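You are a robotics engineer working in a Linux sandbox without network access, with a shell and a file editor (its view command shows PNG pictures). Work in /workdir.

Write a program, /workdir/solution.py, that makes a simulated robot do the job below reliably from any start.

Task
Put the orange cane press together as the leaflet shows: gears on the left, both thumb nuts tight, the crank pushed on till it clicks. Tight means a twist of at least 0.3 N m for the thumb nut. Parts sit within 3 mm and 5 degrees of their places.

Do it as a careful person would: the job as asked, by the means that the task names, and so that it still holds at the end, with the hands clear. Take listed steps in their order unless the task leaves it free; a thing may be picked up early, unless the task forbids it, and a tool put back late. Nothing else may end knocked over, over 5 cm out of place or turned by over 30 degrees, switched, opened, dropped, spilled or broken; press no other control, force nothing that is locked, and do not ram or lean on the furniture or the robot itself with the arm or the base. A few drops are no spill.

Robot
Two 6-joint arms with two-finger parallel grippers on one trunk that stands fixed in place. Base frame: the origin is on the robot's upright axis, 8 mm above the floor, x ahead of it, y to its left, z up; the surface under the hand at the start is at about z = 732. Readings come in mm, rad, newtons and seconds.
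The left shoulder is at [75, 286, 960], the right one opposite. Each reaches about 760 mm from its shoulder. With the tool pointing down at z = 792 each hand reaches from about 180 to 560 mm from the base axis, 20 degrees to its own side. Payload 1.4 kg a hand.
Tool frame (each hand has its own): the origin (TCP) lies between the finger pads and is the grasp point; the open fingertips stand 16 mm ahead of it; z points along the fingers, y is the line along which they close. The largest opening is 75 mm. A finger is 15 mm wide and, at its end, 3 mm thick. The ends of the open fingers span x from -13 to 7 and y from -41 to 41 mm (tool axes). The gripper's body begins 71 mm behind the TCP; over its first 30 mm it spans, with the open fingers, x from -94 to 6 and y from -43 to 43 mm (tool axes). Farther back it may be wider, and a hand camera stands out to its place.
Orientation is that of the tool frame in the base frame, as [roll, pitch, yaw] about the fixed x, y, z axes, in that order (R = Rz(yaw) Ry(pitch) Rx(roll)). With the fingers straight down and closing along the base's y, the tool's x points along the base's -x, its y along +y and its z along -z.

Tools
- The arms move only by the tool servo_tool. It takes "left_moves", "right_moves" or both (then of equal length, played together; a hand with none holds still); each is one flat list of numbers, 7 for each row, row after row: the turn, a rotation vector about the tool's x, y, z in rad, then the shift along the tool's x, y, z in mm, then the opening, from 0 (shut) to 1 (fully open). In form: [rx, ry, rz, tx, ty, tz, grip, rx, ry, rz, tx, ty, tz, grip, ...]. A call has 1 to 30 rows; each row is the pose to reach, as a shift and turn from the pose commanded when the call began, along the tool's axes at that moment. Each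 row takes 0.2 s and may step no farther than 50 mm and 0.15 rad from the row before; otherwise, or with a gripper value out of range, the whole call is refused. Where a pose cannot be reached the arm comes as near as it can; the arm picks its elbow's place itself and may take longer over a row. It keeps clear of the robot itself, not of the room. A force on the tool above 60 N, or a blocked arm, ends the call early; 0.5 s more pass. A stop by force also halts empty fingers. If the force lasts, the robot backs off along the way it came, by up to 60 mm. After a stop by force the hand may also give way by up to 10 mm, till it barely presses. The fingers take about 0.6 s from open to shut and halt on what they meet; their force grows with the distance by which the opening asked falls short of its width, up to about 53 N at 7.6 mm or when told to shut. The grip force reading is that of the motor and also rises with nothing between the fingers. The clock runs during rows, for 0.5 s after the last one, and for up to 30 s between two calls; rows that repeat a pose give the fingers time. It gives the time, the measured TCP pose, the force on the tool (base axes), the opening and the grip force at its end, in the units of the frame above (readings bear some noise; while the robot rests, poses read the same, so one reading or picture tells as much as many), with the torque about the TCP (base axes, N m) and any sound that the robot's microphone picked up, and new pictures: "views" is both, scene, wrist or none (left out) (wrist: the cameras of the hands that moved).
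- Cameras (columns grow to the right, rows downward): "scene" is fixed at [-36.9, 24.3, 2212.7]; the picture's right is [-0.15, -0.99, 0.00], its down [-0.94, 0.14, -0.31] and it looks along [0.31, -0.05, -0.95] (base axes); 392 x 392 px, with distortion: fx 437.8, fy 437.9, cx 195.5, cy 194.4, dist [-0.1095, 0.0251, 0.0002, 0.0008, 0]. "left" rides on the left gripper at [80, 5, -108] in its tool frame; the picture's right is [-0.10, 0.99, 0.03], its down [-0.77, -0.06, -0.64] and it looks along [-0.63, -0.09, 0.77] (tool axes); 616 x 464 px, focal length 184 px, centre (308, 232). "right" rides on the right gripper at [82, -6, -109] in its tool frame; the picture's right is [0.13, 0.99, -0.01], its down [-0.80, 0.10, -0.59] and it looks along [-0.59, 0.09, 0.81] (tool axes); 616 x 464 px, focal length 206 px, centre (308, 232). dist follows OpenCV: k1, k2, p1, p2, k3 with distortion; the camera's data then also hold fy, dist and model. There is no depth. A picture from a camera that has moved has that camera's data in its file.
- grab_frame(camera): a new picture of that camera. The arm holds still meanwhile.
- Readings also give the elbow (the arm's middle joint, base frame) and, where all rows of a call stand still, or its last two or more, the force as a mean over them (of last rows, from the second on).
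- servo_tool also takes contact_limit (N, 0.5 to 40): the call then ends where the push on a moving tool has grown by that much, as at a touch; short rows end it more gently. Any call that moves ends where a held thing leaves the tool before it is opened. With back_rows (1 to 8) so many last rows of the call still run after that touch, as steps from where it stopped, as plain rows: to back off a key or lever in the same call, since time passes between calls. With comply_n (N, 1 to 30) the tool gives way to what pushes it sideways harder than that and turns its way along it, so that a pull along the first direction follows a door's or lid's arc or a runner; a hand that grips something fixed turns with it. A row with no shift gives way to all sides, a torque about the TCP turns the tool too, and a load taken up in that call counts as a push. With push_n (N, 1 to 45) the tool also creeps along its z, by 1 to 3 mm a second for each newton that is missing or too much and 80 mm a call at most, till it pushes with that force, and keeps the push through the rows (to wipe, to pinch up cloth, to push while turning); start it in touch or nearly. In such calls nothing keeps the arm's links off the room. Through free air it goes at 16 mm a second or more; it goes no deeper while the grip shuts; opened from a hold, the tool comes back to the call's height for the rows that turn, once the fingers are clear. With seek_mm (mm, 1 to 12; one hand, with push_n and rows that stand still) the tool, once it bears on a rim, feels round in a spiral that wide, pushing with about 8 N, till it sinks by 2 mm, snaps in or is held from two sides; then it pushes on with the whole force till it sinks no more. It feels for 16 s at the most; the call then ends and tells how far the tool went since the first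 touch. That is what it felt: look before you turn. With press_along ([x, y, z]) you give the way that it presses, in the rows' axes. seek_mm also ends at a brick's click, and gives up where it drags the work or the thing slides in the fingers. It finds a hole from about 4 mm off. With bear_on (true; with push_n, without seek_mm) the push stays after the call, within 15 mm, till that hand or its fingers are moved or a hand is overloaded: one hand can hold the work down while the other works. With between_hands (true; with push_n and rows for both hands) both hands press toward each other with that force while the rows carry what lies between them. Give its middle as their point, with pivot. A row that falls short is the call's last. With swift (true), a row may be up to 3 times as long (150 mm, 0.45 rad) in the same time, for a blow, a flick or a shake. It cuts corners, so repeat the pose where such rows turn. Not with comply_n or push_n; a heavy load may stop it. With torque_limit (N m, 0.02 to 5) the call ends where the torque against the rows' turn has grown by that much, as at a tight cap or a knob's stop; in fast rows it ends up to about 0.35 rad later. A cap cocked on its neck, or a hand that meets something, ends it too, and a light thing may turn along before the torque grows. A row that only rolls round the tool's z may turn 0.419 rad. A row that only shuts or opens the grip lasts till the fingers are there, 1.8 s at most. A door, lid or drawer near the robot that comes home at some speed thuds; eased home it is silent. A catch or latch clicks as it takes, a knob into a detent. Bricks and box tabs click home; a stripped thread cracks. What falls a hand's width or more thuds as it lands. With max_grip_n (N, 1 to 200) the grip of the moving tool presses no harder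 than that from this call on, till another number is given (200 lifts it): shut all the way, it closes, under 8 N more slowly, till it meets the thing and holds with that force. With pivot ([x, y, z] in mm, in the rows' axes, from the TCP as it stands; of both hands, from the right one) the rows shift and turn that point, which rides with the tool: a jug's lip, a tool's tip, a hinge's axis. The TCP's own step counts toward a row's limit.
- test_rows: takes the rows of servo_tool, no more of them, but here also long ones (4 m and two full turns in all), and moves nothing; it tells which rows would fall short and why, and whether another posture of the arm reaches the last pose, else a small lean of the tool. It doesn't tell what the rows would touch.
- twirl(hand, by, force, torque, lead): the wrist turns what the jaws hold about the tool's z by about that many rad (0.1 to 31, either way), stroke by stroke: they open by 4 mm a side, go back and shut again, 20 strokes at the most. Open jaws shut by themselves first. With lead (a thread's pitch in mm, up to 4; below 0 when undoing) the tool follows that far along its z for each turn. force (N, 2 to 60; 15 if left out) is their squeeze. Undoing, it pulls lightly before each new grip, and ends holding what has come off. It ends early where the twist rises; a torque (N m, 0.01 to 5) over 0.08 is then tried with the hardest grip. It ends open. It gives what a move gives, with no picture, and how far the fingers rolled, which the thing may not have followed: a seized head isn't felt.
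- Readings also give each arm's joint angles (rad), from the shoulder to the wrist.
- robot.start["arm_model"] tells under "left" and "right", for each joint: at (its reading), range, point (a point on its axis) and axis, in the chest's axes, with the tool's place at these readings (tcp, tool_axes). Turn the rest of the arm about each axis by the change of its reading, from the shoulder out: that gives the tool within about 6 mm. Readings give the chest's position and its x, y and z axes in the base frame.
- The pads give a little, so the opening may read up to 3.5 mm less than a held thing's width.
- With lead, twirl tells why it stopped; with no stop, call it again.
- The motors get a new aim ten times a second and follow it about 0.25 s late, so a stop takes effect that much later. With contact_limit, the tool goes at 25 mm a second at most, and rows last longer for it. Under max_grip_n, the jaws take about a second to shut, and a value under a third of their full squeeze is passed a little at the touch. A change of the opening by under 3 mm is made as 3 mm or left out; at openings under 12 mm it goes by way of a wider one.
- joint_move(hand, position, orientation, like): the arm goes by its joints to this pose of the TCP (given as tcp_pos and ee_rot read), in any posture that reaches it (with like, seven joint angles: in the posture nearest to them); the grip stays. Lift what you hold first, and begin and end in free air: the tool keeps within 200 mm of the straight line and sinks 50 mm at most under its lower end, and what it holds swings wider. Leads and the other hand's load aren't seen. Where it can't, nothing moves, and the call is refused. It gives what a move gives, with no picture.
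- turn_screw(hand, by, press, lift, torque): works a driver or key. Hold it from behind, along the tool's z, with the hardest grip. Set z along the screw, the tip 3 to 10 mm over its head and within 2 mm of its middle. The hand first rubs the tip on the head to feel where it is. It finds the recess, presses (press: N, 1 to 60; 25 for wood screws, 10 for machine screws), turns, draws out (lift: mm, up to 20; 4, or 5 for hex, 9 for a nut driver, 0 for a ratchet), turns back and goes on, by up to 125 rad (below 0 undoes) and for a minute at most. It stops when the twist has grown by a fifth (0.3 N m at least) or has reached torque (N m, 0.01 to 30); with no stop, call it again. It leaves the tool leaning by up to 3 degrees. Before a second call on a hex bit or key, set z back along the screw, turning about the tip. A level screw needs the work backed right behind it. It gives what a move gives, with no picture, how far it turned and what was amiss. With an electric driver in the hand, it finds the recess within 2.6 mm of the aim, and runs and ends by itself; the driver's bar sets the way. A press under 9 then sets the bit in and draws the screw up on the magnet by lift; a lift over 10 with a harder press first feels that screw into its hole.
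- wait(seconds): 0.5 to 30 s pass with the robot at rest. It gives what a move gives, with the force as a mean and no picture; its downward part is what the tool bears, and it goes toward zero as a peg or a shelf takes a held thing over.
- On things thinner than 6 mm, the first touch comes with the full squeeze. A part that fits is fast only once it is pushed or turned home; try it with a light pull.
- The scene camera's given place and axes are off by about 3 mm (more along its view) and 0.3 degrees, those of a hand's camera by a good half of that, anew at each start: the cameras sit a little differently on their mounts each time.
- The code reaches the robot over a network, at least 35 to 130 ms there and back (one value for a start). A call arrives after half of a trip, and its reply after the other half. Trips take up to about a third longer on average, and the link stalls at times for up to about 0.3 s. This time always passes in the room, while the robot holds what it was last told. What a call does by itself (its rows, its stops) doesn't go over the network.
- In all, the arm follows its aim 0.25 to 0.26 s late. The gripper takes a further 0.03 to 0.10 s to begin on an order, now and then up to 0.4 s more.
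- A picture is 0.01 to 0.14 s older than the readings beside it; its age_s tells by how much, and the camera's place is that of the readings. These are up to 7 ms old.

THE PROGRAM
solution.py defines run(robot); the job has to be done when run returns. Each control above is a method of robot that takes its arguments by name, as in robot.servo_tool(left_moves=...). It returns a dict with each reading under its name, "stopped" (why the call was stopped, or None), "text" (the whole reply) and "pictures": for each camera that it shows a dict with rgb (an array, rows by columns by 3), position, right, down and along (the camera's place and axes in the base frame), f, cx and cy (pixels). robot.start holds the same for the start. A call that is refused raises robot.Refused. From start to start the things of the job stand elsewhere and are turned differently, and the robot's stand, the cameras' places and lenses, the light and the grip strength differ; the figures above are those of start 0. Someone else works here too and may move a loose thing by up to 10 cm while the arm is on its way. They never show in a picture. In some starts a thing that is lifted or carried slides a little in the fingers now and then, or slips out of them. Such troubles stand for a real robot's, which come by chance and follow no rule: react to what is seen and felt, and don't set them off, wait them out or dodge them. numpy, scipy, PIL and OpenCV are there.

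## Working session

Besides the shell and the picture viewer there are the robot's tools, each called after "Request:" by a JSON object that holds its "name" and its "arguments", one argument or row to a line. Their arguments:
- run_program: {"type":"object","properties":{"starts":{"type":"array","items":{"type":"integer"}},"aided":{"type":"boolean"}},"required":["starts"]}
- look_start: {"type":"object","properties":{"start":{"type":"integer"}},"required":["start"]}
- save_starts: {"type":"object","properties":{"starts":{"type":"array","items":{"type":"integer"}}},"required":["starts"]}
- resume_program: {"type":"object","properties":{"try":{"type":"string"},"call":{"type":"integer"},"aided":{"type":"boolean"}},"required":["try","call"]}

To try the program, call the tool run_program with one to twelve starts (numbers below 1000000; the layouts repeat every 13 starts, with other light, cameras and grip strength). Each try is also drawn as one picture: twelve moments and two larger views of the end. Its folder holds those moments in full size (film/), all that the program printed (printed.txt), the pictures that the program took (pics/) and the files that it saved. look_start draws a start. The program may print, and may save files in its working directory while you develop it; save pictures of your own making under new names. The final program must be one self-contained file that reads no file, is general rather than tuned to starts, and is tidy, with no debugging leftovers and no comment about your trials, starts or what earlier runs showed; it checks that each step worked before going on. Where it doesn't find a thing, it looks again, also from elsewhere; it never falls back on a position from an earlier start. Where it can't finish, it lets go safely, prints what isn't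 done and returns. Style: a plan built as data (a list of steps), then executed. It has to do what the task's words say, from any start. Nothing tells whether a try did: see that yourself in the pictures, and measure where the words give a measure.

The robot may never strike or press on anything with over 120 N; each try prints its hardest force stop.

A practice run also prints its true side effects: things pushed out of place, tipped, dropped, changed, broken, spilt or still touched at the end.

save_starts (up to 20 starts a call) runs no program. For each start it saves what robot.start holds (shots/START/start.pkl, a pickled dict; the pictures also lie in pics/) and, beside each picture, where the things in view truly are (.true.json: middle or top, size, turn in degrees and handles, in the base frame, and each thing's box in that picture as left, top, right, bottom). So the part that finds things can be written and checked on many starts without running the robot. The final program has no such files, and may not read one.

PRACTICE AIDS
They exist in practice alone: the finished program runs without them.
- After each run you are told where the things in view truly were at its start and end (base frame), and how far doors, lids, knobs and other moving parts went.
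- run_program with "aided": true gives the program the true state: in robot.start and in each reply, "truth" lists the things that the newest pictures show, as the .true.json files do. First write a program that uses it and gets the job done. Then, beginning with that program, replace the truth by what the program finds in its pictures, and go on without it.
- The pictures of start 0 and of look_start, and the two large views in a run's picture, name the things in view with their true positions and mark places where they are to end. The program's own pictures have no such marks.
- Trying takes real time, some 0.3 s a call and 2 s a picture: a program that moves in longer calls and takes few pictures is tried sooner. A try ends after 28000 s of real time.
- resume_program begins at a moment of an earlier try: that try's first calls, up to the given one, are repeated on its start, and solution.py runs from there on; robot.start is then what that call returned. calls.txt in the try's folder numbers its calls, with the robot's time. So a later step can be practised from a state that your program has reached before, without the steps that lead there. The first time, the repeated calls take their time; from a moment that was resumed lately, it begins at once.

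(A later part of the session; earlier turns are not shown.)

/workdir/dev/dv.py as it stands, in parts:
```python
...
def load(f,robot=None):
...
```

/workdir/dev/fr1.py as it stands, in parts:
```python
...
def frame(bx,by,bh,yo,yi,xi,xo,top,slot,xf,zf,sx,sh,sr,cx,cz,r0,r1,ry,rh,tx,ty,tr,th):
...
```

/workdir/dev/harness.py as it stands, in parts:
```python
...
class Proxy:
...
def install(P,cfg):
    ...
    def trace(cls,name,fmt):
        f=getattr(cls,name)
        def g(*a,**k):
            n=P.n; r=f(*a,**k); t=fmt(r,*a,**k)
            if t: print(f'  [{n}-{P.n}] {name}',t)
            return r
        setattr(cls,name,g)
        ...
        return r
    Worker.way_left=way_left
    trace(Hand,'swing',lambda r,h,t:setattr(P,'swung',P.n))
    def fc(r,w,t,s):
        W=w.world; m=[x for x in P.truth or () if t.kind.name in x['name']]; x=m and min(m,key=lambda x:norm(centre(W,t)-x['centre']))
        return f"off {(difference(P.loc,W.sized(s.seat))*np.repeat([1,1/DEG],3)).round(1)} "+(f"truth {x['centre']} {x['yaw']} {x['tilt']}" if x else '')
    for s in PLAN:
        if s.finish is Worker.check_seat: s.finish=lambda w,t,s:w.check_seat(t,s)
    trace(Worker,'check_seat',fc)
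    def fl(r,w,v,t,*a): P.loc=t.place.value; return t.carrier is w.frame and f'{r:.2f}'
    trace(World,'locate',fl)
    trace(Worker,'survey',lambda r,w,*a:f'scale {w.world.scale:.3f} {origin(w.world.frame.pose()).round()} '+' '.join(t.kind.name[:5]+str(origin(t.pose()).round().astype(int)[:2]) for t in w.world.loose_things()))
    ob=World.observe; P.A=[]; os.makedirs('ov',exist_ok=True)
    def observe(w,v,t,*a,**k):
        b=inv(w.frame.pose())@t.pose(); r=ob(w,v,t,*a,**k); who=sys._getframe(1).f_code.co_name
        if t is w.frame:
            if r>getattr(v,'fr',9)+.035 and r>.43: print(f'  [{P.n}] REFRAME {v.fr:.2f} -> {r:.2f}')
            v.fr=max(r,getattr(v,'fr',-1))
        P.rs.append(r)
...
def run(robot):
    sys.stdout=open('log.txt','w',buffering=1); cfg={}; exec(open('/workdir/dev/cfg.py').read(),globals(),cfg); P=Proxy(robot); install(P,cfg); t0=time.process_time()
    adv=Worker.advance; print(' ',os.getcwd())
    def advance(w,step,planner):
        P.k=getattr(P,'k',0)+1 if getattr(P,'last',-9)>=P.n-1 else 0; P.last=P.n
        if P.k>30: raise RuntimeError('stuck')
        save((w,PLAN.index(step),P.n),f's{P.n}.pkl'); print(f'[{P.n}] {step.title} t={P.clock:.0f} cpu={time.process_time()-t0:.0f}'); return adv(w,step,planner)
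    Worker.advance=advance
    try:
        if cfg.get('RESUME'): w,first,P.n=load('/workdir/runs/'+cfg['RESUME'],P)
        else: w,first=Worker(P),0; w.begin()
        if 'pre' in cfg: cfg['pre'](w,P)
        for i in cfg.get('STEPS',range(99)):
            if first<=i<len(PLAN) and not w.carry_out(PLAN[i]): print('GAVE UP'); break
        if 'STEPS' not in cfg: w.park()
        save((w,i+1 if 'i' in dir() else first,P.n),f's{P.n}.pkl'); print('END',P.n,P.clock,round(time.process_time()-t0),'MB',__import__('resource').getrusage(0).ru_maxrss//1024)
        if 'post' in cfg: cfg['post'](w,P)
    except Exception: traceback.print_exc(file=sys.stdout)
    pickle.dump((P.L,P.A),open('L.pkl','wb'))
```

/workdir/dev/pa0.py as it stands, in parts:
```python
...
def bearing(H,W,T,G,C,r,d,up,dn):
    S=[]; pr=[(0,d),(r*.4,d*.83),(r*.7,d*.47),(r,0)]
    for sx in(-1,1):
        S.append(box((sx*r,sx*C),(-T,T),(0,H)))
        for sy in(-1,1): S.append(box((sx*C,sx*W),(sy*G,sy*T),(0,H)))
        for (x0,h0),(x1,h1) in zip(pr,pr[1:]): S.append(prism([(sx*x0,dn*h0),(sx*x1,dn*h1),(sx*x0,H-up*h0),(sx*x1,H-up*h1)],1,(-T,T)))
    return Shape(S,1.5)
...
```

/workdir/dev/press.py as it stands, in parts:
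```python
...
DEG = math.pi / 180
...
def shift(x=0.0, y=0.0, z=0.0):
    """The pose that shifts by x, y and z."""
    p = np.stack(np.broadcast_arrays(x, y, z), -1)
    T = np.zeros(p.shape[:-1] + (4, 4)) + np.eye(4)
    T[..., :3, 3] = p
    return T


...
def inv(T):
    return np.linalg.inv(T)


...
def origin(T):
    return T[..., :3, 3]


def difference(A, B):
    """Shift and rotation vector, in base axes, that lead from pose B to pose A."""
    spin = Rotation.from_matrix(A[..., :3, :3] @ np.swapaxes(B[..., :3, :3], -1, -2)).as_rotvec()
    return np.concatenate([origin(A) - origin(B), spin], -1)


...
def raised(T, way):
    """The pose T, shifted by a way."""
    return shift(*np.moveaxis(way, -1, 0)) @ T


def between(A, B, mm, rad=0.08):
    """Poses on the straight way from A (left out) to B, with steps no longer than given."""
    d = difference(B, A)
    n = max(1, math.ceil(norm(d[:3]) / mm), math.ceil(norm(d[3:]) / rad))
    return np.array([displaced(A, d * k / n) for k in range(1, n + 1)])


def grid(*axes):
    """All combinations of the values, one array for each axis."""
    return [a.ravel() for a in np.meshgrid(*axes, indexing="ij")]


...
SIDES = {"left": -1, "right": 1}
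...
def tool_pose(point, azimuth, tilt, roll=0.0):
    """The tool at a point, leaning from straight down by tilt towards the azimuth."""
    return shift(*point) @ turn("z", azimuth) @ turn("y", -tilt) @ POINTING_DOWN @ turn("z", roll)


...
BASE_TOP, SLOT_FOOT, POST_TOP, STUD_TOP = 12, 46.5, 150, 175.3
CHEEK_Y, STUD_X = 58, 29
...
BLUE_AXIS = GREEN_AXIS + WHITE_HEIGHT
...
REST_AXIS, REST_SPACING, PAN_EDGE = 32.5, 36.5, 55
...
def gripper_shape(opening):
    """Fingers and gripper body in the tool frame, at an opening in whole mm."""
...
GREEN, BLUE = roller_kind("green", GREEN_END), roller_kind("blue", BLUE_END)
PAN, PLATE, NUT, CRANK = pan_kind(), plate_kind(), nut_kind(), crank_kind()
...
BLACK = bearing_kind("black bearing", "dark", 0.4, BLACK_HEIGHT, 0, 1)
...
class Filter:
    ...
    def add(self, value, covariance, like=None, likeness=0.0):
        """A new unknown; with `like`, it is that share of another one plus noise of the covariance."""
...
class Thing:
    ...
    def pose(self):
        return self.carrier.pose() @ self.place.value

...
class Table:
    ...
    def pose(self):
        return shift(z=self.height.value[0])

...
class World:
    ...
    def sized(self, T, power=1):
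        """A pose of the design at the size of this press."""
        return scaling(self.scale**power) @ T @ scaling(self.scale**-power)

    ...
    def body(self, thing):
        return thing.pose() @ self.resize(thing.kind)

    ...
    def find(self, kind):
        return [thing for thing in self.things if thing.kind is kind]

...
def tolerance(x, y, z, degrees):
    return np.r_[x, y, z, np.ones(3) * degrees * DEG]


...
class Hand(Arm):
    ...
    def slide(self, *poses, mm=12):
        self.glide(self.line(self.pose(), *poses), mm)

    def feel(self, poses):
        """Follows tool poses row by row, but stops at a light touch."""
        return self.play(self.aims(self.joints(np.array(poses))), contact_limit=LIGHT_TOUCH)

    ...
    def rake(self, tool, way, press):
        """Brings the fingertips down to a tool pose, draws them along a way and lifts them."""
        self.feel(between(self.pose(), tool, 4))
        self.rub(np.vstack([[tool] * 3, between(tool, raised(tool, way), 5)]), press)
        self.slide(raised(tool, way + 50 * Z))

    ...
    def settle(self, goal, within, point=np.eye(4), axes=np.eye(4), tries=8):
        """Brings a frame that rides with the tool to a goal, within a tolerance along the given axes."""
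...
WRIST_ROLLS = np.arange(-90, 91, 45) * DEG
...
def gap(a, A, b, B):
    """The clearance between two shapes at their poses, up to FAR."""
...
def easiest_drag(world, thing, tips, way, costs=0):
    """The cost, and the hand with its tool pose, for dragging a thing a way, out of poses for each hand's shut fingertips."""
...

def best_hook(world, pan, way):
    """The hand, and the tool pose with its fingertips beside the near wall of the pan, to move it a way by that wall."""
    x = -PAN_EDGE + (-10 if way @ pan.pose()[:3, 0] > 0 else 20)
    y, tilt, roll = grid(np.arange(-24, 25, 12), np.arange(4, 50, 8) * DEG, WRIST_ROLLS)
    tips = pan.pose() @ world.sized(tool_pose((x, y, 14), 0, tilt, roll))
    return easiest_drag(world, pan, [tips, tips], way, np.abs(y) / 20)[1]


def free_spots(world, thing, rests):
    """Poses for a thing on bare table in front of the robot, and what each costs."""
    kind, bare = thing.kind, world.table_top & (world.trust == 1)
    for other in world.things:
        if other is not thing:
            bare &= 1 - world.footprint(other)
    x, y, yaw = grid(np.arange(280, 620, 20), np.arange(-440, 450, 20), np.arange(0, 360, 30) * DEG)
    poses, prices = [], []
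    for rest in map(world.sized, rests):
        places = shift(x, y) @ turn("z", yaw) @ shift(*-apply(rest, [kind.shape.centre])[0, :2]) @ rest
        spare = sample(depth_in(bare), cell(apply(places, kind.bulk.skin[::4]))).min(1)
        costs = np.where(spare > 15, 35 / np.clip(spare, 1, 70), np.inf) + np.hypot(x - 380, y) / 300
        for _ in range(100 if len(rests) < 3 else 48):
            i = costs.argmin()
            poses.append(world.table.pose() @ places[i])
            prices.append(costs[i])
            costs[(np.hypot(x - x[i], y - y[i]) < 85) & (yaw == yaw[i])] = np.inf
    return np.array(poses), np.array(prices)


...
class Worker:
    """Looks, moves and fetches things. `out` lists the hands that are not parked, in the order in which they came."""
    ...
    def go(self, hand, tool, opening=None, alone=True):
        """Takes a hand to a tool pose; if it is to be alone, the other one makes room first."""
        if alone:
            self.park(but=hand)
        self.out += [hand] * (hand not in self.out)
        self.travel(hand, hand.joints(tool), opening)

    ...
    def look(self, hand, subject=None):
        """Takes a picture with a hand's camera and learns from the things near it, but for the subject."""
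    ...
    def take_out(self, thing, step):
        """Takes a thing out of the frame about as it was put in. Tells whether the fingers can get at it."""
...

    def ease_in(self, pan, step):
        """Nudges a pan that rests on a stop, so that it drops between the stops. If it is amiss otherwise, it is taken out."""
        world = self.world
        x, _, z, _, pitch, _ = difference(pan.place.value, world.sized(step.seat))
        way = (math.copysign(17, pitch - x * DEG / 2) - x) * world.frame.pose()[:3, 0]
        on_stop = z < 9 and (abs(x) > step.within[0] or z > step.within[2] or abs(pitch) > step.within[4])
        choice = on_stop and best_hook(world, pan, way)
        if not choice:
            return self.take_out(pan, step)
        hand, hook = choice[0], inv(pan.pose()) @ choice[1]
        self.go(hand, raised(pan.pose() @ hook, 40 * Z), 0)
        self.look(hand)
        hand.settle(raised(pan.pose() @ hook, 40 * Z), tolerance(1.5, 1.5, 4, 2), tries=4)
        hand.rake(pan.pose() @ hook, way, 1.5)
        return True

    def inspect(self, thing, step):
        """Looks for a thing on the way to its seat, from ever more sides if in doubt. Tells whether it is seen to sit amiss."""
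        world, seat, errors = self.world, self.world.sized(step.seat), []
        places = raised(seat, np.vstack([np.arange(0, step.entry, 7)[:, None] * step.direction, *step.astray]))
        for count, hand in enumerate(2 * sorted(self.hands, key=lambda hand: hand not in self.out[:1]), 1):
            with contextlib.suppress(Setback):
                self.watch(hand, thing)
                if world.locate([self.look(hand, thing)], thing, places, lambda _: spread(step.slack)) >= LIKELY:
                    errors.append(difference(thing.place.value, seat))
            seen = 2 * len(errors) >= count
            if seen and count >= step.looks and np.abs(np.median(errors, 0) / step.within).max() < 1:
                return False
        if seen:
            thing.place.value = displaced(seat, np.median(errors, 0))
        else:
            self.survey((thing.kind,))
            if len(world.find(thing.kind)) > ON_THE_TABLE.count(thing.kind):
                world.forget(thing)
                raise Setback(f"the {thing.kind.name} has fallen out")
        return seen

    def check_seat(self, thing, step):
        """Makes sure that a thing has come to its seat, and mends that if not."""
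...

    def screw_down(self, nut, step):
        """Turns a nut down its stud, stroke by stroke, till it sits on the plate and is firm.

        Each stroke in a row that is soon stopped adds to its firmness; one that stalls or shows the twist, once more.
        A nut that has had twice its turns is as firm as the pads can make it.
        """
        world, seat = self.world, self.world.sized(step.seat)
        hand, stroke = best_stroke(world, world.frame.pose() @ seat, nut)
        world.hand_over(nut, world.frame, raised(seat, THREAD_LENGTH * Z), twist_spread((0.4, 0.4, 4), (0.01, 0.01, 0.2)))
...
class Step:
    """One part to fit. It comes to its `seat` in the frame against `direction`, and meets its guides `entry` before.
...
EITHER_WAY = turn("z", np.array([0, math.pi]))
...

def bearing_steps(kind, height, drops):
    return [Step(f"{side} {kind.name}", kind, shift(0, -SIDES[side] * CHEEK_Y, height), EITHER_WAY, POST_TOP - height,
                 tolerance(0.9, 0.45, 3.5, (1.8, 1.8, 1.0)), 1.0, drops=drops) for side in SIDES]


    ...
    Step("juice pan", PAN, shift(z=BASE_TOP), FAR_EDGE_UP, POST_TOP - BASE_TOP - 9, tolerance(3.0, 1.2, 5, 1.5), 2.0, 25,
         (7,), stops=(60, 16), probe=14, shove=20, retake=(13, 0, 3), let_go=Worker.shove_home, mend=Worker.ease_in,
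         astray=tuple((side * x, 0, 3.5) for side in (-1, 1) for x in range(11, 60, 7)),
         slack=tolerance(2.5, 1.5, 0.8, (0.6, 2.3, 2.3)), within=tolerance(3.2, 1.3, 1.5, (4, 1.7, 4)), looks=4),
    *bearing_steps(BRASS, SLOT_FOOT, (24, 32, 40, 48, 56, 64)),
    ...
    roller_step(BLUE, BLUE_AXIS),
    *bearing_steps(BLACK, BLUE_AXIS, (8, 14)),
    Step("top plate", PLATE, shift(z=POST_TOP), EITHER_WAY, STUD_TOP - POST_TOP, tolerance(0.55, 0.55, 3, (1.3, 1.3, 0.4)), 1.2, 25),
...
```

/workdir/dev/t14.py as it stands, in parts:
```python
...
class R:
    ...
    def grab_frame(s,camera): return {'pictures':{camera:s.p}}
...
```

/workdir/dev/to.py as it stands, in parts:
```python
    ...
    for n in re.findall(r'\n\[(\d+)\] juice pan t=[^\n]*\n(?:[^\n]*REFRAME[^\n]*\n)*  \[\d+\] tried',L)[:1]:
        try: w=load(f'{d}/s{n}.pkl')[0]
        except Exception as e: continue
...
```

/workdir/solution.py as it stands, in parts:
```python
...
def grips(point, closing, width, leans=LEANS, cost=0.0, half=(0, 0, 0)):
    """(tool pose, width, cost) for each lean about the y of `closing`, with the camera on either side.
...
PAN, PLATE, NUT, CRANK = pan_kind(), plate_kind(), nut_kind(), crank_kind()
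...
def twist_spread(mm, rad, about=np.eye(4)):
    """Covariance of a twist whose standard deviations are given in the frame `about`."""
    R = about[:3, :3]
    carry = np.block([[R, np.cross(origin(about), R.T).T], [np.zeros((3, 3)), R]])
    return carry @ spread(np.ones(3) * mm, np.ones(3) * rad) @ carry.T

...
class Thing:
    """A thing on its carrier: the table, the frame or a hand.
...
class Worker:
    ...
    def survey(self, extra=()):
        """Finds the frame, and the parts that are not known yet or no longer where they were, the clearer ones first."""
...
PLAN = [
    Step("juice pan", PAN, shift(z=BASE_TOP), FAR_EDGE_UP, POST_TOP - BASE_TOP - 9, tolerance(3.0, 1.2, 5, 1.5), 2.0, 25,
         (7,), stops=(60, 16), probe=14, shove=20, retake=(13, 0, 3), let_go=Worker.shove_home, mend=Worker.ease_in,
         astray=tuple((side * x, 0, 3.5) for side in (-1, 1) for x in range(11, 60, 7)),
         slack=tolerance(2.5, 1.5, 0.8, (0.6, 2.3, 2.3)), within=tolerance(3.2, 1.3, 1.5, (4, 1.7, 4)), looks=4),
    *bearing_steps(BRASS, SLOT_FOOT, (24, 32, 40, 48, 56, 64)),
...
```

View /tmp/m.png

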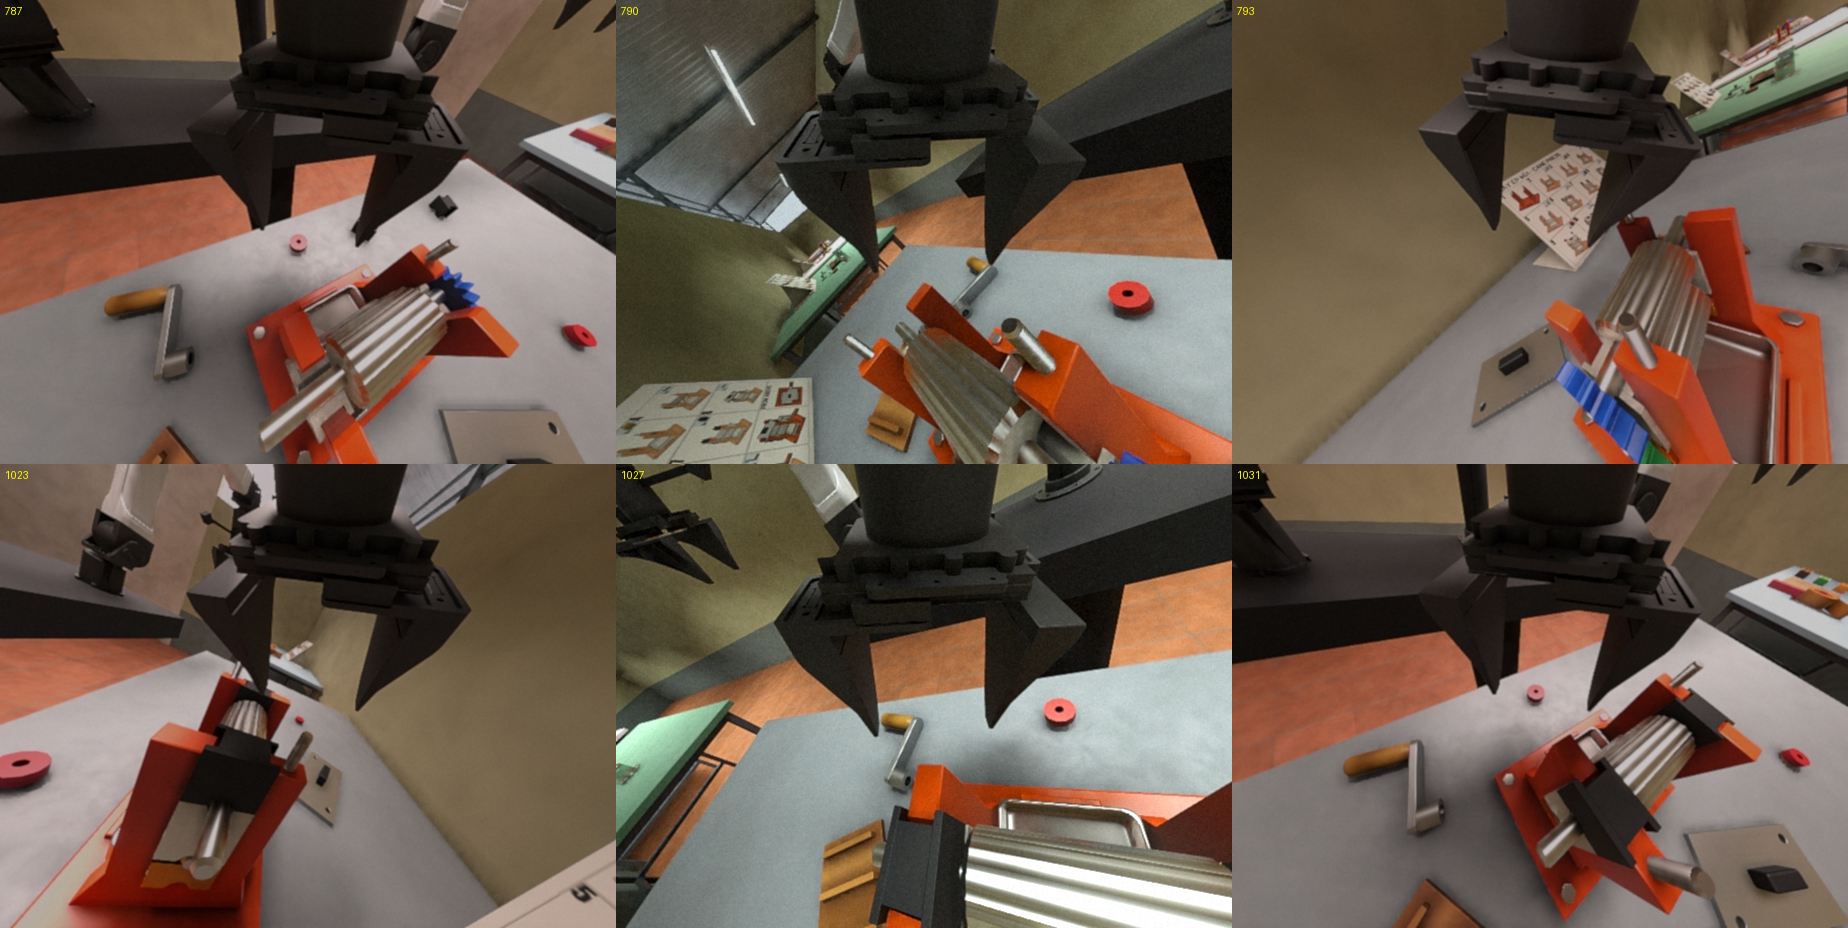

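```bash
cd /workdir && python3 - <<'E'
p='src/p8_planner.py'; s=open(p).read()
old=s[s.index('def best_hook('):s.index('def free_spots(')]
new='''def best_touch(world, thing, x, z, way, rolls=WRIST_ROLLS):
    """The hand, and its tool pose with the fingertips at an x and z of a thing in the frame, to draw them a way."""
    y, tilt, roll = grid(np.arange(-24, 25, 12), np.arange(4, 50, 8) * DEG, rolls)
    tips = thing.pose() @ world.sized(tool_pose((x, y, z), 0, tilt, roll))
    return easiest_drag(world, thing, [tips, tips], way, np.abs(y) / 20)[1]


'''
open(p,'w').write(s.replace(old,new))
p='src/p9_work.py'; s=open(p).read()
old=s[s.index('    def ease_in('):s.index('    def inspect(')]
new='''    def hover(self, thing, hand, tool):
        """Brings the shut fingers over a tool pose at a thing in the frame. Gives that pose, set right by a look."""
        hold = inv(thing.pose()) @ tool
        self.go(hand, raised(tool, 40 * Z), 0)
        self.look(hand)
        hand.settle(raised(thing.pose() @ hold, 40 * Z), tolerance(1.5, 1.5, 4, 2), tries=4)
        return thing.pose() @ hold

    def ease_in(self, pan, step):
        """Nudges a pan that rests on a stop, so that it drops between the stops. If it is amiss otherwise, it is taken out."""
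        world = self.world
        x, _, z, _, pitch, _ = difference(pan.place.value, world.sized(step.seat))
        ahead = math.copysign(17, pitch - x * DEG / 2) - x
        way = ahead * world.frame.pose()[:3, 0]
        on_stop = z < 9 and (abs(x) > step.within[0] or z > step.within[2] or abs(pitch) > step.within[4])
        choice = on_stop and best_touch(world, pan, (-10 if ahead > 0 else 20) - PAN_EDGE, 14, way)
        if not choice:
            return self.take_out(pan, step)
        choice[0].rake(self.hover(pan, *choice), way, 1.5)
        return True

    def mesh_gears(self, bearing, step):
        """Rolls the blue roller under a bearing that stands a tooth too high. If it is amiss otherwise, it is taken out."""
        world = self.world
        height = (bearing.place.value - world.sized(step.seat))[2, 3]
        if (height > 9 or bearing.refits > 2) and self.take_out(bearing, step):
            return True
        roller, way = world.find(BLUE)[0], -18 * world.frame.pose()[:3, 0]
        choice = best_touch(world, roller, 9, 20, way)
        if choice:
            choice[0].rake(self.hover(roller, *choice), way, 4)
        return bool(choice)

'''
s=s.replace(old,new)
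old='    def screw_down('
new='''    def centre_pan(self, pan, step):
        """Checks the pan's seat, draws it by its near wall to the middle of its play, and checks again."""
        self.check_seat(pan, step)
        world, back = self.world, -self.world.frame.pose()[:3, 0]
        choice = not pan.amiss and best_touch(world, pan, 24 - PAN_EDGE, 14, 15 * back, (0,))
        if choice:
            pan.fitted = False
            hand, tool = choice[0], self.hover(pan, *choice)
            way = next((mm for mm in np.arange(0, 25, 0.25)
                        if gap(gripper_shape(0), raised(tool, mm * back), pan.kind.shape, world.body(pan)) <= 0), 0)
            hand.feel(between(hand.pose(), tool, 4))
            for short, within in ((5, 2), (0, 0.6)):
                hand.settle(raised(tool, (way - short) * back), tolerance(within, 1.5, 2, 1.5), axes=tool, tries=5)
            hand.slide(raised(tool, 5 * Z), raised(tool, 50 * Z))
            self.check_seat(pan, step)

    def screw_down('''
s=s.replace(old,new)
s=s.replace('''def bearing_steps(kind, height, drops):
    return [Step(f"{side} {kind.name}", kind, shift(0, -SIDES[side] * CHEEK_Y, height), EITHER_WAY, POST_TOP - height,
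                 tolerance(0.9, 0.45, 3.5, (1.8, 1.8, 1.0)), 1.0, drops=drops) for side in SIDES]''','''def bearing_steps(kind, height, drops, **more):
    return [Step(f"{side} {kind.name}", kind, shift(0, -SIDES[side] * CHEEK_Y, height), EITHER_WAY, POST_TOP - height,
                 tolerance(0.9, 0.45, 3.5, (1.8, 1.8, 1.0)), 1.0, drops=drops, **more) for side in SIDES]''')
s=s.replace("*bearing_steps(BLACK, BLUE_AXIS, (8, 14)),","*bearing_steps(BLACK, BLUE_AXIS, (8, 14), within=tolerance(4, 4, 2.8, 7), mend=Worker.mesh_gears),")
s=s.replace('''retake=(13, 0, 3), let_go=Worker.shove_home, mend=Worker.ease_in,
''','''retake=(13, 0, 3),
         let_go=Worker.shove_home, finish=Worker.centre_pan, mend=Worker.ease_in,
''')
open(p,'w').write(s)
E
python3 dev/build.py; diff dev/press.py dev/solution_072.py | grep -c '^[<>]'; cd dev; cat > bt.py <<'E'
from dv import *
import re
seen=set()
for d in sorted(glob.glob('/workdir/runs/0[4-6]*/log.txt'),reverse=True):
    lay=int(d.split('start')[1].split('/')[0])%13
    t=open(d).read(); a=re.findall(r'\n\[(\d+)\] left brass',t); b=re.findall(r'\n\[(\d+)\] right black',t)
    if lay in seen or not a or not b: continue
    seen.add(lay); o=f'{lay:2d} '
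    for n,K,x,z,L,rolls in ((a[0],PAN,24-PAN_EDGE,14,15,(0,)),(b[0],BLUE,9,20,18,WRIST_ROLLS)):
        w,i,_=load(d[:-7]+f's{n}.pkl'); W=w.world; th=W.find(K)[0]; back=-W.frame.pose()[:3,0]; c=best_touch(W,th,x,z,L*back,rolls)
        if not c: o+=' NONE'; continue
        T=inv(W.frame.pose())@c[1]; way=next((mm for mm in np.arange(0,25,.25) if gap(gripper_shape(0),raised(c[1],mm*back),th.kind.shape,W.body(th))<=0),-1)
        o+=f' | {c[0].side:5s} tip {origin(T@shift(z=16)).round()} tilt {math.acos(-T[2,2])/DEG:.0f} y {T[:3,1].round(1)} way {way}'
    print(o,origin(W.frame.pose()).round(),flush=True)
E
python3 bt.py
```

```text
67
12  | right tip [-31.  -0.  26.] tilt 4 y [-0.  1.  0.] way 17.0 | right tip [  9.  -0. 137.] tilt 12 y [0.7 0.7 0.1] way 0.0 [ 430. -107.  732.]
 9  | right tip [-30.  -0.  25.] tilt 20 y [-0.  1. -0.] way 13.0 | right tip [  9.  -0. 132.] tilt 20 y [0.9 0.  0.3] way 0.25 [506. -76. 731.]
 3  | right tip [-30.   0.  25.] tilt 20 y [ 0.  1. -0.] way 12.75 | right tip [  9.   0. 131.] tilt 20 y [0.7 0.7 0.2] way 0.0 [ 472. -108.  735.]
10  | right tip [-29.  -0.  24.] tilt 20 y [0. 1. 0.] way 12.25 | right tip [  8.  -0. 127.] tilt 20 y [0.9 0.  0.3] way 0.25 [ 504. -144.  747.]
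 8  | right tip [-30.   0.  25.] tilt 28 y [-0.  1.  0.] way 10.75 | right tip [  9.   0. 132.] tilt 20 y [0.7 0.7 0.2] way 0.0 [417.  -2. 732.]
 7  | right tip [-29.  -0.  24.] tilt 12 y [0. 1. 0.] way 13.75 | right tip [  8.  -0. 125.] tilt 12 y [0.7 0.7 0.1] way 0.0 [ 398. -162.  736.]
 6  | right tip [-32.  -0.  27.] tilt 20 y [-0.  1. -0.] way 13.75 | right tip [  9.  -0. 138.] tilt 28 y [0.9 0.  0.5] way 0.25 [508. -34. 747.]
 5  | right tip [-32.  -0.  27.] tilt 20 y [-0.  1. -0.] way 13.75 | right tip [  9.  -0. 139.] tilt 20 y [0.7 0.7 0.2] way 0.0 [477. -35. 744.]
 4  | left  tip [-29.   0.  24.] tilt 4 y [ 0.  1. -0.] way 15.25 | left  tip [  8.   0. 126.] tilt 12 y [-0.7  0.7 -0.1] way 0.0 [351.  57. 743.]
 0  | right tip [-30.   0.  25.] tilt 12 y [-0.  1.  0.] way 14.25 | right tip [  9.   0. 129.] tilt 12 y [0.7 0.7 0.1] way 0.0 [ 450. -166.  730.]
11  | right tip [-31.  -0.  26.] tilt 28 y [0. 1. 0.] way 11.25 | right tip [  9.   0. 136.] tilt 28 y [0.6 0.7 0.3] way 0.0 [472. -18. 745.]
 2  | right tip [-32.  -0.  27.] tilt 20 y [ 0.  1. -0.] way 13.75 | right tip [  9.   0. 139.] tilt 20 y [0.7 0.7 0.2] way 0.0 [ 493. -152.  728.]
 1  | right tip [-30.  -0.  25.] tilt 12 y [-0.  1. -0.] way 14.25 | right tip [  9.   0. 129.] tilt 12 y [1.  0.  0.2] way 0.25 [ 473. -142.  748.]
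```

```bash
cd /workdir && python3 - <<'E'
p='dev/harness.py'; s=open(p).read()
if 'FRESH' not in s:
    s=s.replace("    try:\n        if cfg.get('RESUME')","    try:\n        if cfg.get('FRESH'): P.start=dict(P.start,pictures={c:P.grab_frame(camera=c)['pictures'][c] for c in ('scene','left','right')})\n        if cfg.get('RESUME')")
    s=s.replace("    trace(Worker,'check_seat',fc)","    trace(Worker,'check_seat',fc)\n    trace(Hand,'rake',lambda r,h,t,w,p:f'!! {w.round()} F{h.force.round()}')\n    trace(Worker,'hover',lambda r,w,t,h,T:f'!! {h.side} tilt {math.acos(-T[2,2])/DEG:.0f}')")
    open(p,'w').write(s)
E
cat > dev/cfg.py <<'E'
FRESH=1
STEPS=[7,8]
def pre(w,P):
    W=w.world; all_=press.ON_THE_TABLE; press.ON_THE_TABLE=(NUT,NUT,PLATE,BLACK,CRANK); w.survey(); press.ON_THE_TABLE=all_
    for st in PLAN[:8]:
        t=Thing(st.kind,W.frame,w.belief.add(W.sized(st.seat),twist_spread(.5,.01))); t.fitted=st is not PLAN[7]; W.things.append(t)
    t.last_hold=(w.hands[1],raised(BLACK.grips[0][0],0*Z),60*Z,BLACK.grips[0][0],24)
E
printf "import sys; sys.path.insert(0,'/workdir/dev')\nfrom harness import run\n" > solution.py
```

```text
(no output)
```

Request:
{"name": "resume_program", "arguments": {
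  "try": "073_start530",
  "call": 1054,
  "aided": true
}}

```text
start 530: the program ran to its end; ended at 2105 s after 80 calls; force stops 0; side effects: none; picture: runs/074_start530/film.png
truly, at the start (base frame, mm): juice pan middle [362.0, 50.0, 760.0], turned -130.0 degrees; brass bearing middle [346.0, -97.0, 759.0], turned -71.0 degrees; brass bearing middle [450.0, -324.0, 759.0], turned -16.0 degrees; white bearing middle [479.0, 38.0, 771.0], turned -81.0 degrees; white bearing middle [529.0, 335.0, 771.0], turned 131.0 degrees; black bearing middle [331.0, 247.0, 765.0], turned 82.0 degrees; black bearing middle [428.0, 323.0, 765.0], turned 17.0 degrees; green gear roller middle [561.0, -361.0, 783.0], turned -111.0 degrees; blue gear roller middle [627.0, -389.0, 783.0], turned -102.0 degrees; top plate middle [421.0, -423.0, 763.0], turned 15.0 degrees; thumb nut middle [571.0, 39.0, 757.0], turned -25.0 degrees; thumb nut middle [381.0, 170.0, 757.0], turned -74.0 degrees; press crank middle [651.0, 202.0, 760.0], turned 1.0 degrees; roller rest middle [594.0, -375.0, 759.0], turned -101.0 degrees; press leaflet middle [789.0, -262.0, 882.0], turned -85.0 degrees
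truly, at the end (base frame, mm): juice pan middle [503.0, -142.0, 772.0], turned -84.0 degrees; brass bearing middle [494.0, -85.0, 803.0], turned -83.0 degrees; brass bearing middle [507.0, -194.0, 803.0], turned -83.0 degrees; white bearing middle [494.0, -85.0, 835.0], turned 96.0 degrees; white bearing middle [506.0, -194.0, 836.0], turned 96.0 degrees; black bearing middle [494.0, -85.0, 874.0], turned 96.0 degrees; black bearing middle [507.0, -195.0, 874.0], turned -83.0 degrees; green gear roller middle [501.0, -134.0, 813.0], turned -174.0 degrees; blue gear roller middle [500.0, -145.0, 857.0], turned 6.0 degrees; top plate middle [421.0, -423.0, 763.0], turned 15.0 degrees; thumb nut middle [571.0, 39.0, 757.0], turned -25.0 degrees; thumb nut middle [381.0, 170.0, 757.0], turned -74.0 degrees; press crank middle [651.0, 202.0, 760.0], turned 1.0 degrees; roller rest middle [591.0, -374.0, 759.0], turned -102.0 degrees; press leaflet middle [789.0, -262.0, 882.0], turned -85.0 degrees
```

```bash
cd /workdir && cut -c1-190 runs/074_start530/log.txt | head -40; python3 - <<'E'
import pickle
L,A=pickle.load(open('/workdir/runs/074_start530/L.pkl','rb'))
for l in L:
    if l[1]=='grab_frame': print(l[0],[(x['name'][:5],x['centre'],x['tilt']) for x in l[3].get('truth') or () if x['name'][:4] in('blue','blac') and x['centre'][2]>800])
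E
cat > dev/cfg.py <<'E'
STEPS=[0]
E
```

```text
  /workdir/runs/074_start530
  [10-31] survey scale 0.936 [ 503. -143.  749.] thumb[386 168] thumb[575  35] top p[ 421 -424] black[362   1] crank[619 153]
[31] left black bearing t=1964 cpu=11
  [34] tried 0.55 frame 0.62 moved [-0.1 -0.6  5.6  1.4  1.3  0.5] true [ 499.9 -138.8  750.2]
  [34-34] locate 0.55
  [38] tried 0.62 frame 0.67 moved [-0.4  0.9  5.6  2.4  1.7  0.2] true [ 500.2 -140.1  750.2]
  [38-38] locate 0.62
  [41] tried 0.64 frame 0.56 moved [ 0.2  0.2  5.8  2.3  1.8 -0.1] true [ 499.5 -139.6  750.1]
  [41-41] locate 0.64
  [44] tried 0.70 frame -1.00 moved [ 0.2  0.6  5.9  2.8  1.5 -0.4] true [ 499.7 -139.8  750. ]
  [44-44] locate 0.70
  [46-47] settle 0.6 [ 0.3  0.8 -2.6  0.2 -0.6  0.1] F[ 1. -0. -0.]
  [44-47] hover !! right tilt 20
  [47-48] feel True off [ 0.8 -0.2  0.9  0.1 -0.4 -0. ] F[ 0. -1.  1.]
  [47-50] rake !! [-18.  -2.   0.] F[-0. -0. -1.]
left black bearing: the black bearing did not sit right
[50] left black bearing t=2038 cpu=15
  [53] tried 0.68 frame 0.67 moved [-0.4  0.3  1.  -0.   0.1 -0.1] true [ 499.7 -139.   750. ]
  [53-53] locate 0.68
  [50-53] check_seat off [-0.4  0.3  1.  -0.   0.1 -0.1] truth [494.0, -85.0, 874.0] 96.0 0
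[53] right black bearing t=2049 cpu=16
  [53-53] best_grip right at [362.   1. 750.] turn 0 tilt 20
  [55] confirm 0.75 frame 0.64 moved [-0.   0.9  0.   0.   0.   0.5] true [ 498.  -142.1  749. ]
  [57-57] settle 1.0 [ 0.9  1.5  2.8  0.2 -0.2  0.1] F[-1. -0.  1.]
  [57-59] settle 0.8 [ 1.2  1.2  1.   0.2  0.  -0. ] F[-1.  1. -0.]
  [59-60] grip 0 -> 23.2
[61] right black bearing t=2064 cpu=17
  [62] REFRAME 0.50 -> 0.60
  [62] track 66 62 fr 60 moved [-0.7 -0.3  1.3 -0.7  0.4  0.1] true [ 498.2 -141.1  746.6] tilt 1.4/0
  [64-64] weigh 0.44 +-0.19 F[-4. -0. -1.]
  [68] track 53 68 51 65 fr 53 72 moved [-1.1 -0.2  1.6  0.2  0.6  0.2] true [ 499.1 -140.7  749.5] tilt 0.6/1
  [71] track 43 68 44 67 fr 54 70 moved [-0.1 -0.1  0.2  0.1 -0.2  0.1] true [ 499.4 -141.   750.5] tilt 0.4/1
  [71-72] settle 0.7 [ 0.4  0.1 -2.6  0.  -0.3 -0. ] F[-0.  1.  0.]
  depth 11.0 [-2.7 -0.9 -0.5]
  [73-74] feel True off [ 0.1 -0.2 -2.   0.1 -0.  -0.1] F[ 4.  2. -1.]
  left 11.9
[76] right black bearing t=2094 cpu=20
  [80] tried 0.79 frame 0.66 moved [ 0.1 -0.7  1.2 -0.6 -0.1  0.1] true [ 500.7 -140.2  750.2]
  [80-80] locate 0.79
  [76-80] check_seat off [ 0.1 -0.7  1.1 -0.6 -0.1  0.1] truth [507.0, -195.0, 874.0] -83.0 0
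1 [('black', [495.0, -86.0, 879.0], 4), ('blue ', [499.0, -146.0, 859.0], 92)]
2 [('black', [495.0, -86.0, 879.0], 4), ('blue ', [499.0, -146.0, 859.0], 92)]
3 [('black', [495.0, -86.0, 879.0], 4), ('blue ', [499.0, -146.0, 859.0], 92)]
11 [('black', [495.0, -86.0, 879.0], 4), ('blue ', [499.0, -146.0, 859.0], 92)]
13 [('black', [495.0, -86.0, 879.0], 4), ('blue ', [499.0, -146.0, 859.0], 92)]
15 [('black', [495.0, -86.0, 879.0], 4), ('blue ', [499.0, -146.0, 859.0], 92)]
17 [('black', [495.0, -86.0, 879.0], 4), ('blue ', [499.0, -146.0, 859.0], 92)]
19 [('blue ', [499.0, -146.0, 859.0], 92)]
23 [('black', [495.0, -86.0, 879.0], 4), ('blue ', [499.0, -146.0, 859.0], 92)]
25 [('black', [495.0, -86.0, 879.0], 4), ('blue ', [499.0, -146.0, 859.0], 92)]
27 [('black', [495.0, -86.0, 879.0], 4), ('blue ', [499.0, -146.0, 859.0], 92)]
29 [('black', [495.0, -86.0, 879.0], 4), ('blue ', [499.0, -146.0, 859.0], 92)]
34 [('black', [495.0, -86.0, 879.0], 4), ('blue ', [499.0, -146.0, 859.0], 92)]
38 [('black', [495.0, -86.0, 879.0], 4), ('blue ', [499.0, -146.0, 859.0], 92)]
41 [('black', [495.0, -86.0, 879.0], 4), ('blue ', [499.0, -146.0, 859.0], 92)]
44 [('black', [495.0, -86.0, 879.0], 4), ('blue ', [499.0, -146.0, 859.0], 92)]
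46 [('black', [495.0, -86.0, 879.0], 4), ('blue ', [499.0, -146.0, 859.0], 92)]
53 [('black', [494.0, -85.0, 874.0], 0), ('blue ', [500.0, -147.0, 857.0], 90)]
55 [('black', [494.0, -85.0, 874.0], 0), ('blue ', [500.0, -147.0, 857.0], 90)]
62 [('black', [494.0, -85.0, 874.0], 0), ('black', [349.0, -5.0, 823.0], 0), ('blue ', [500.0, -147.0, 857.0], 90)]
67 [('black', [494.0, -85.0, 874.0], 0), ('black', [507.0, -194.0, 943.0], 1), ('blue ', [500.0, -147.0, 857.0], 90)]
68 [('black', [494.0, -85.0, 874.0], 0), ('black', [507.0, -194.0, 943.0], 1), ('blue ', [500.0, -147.0, 857.0], 90)]
70 [('black', [494.0, -85.0, 874.0], 0), ('black', [505.0, -195.0, 910.0], 1), ('blue ', [500.0, -147.0, 857.0], 90)]
71 [('black', [494.0, -85.0, 874.0], 0), ('black', [505.0, -195.0, 910.0], 1), ('blue ', [500.0, -147.0, 857.0], 90)]
80 [('black', [494.0, -85.0, 874.0], 0), ('black', [507.0, -195.0, 874.0], 0), ('blue ', [500.0, -145.0, 857.0], 90)]
```

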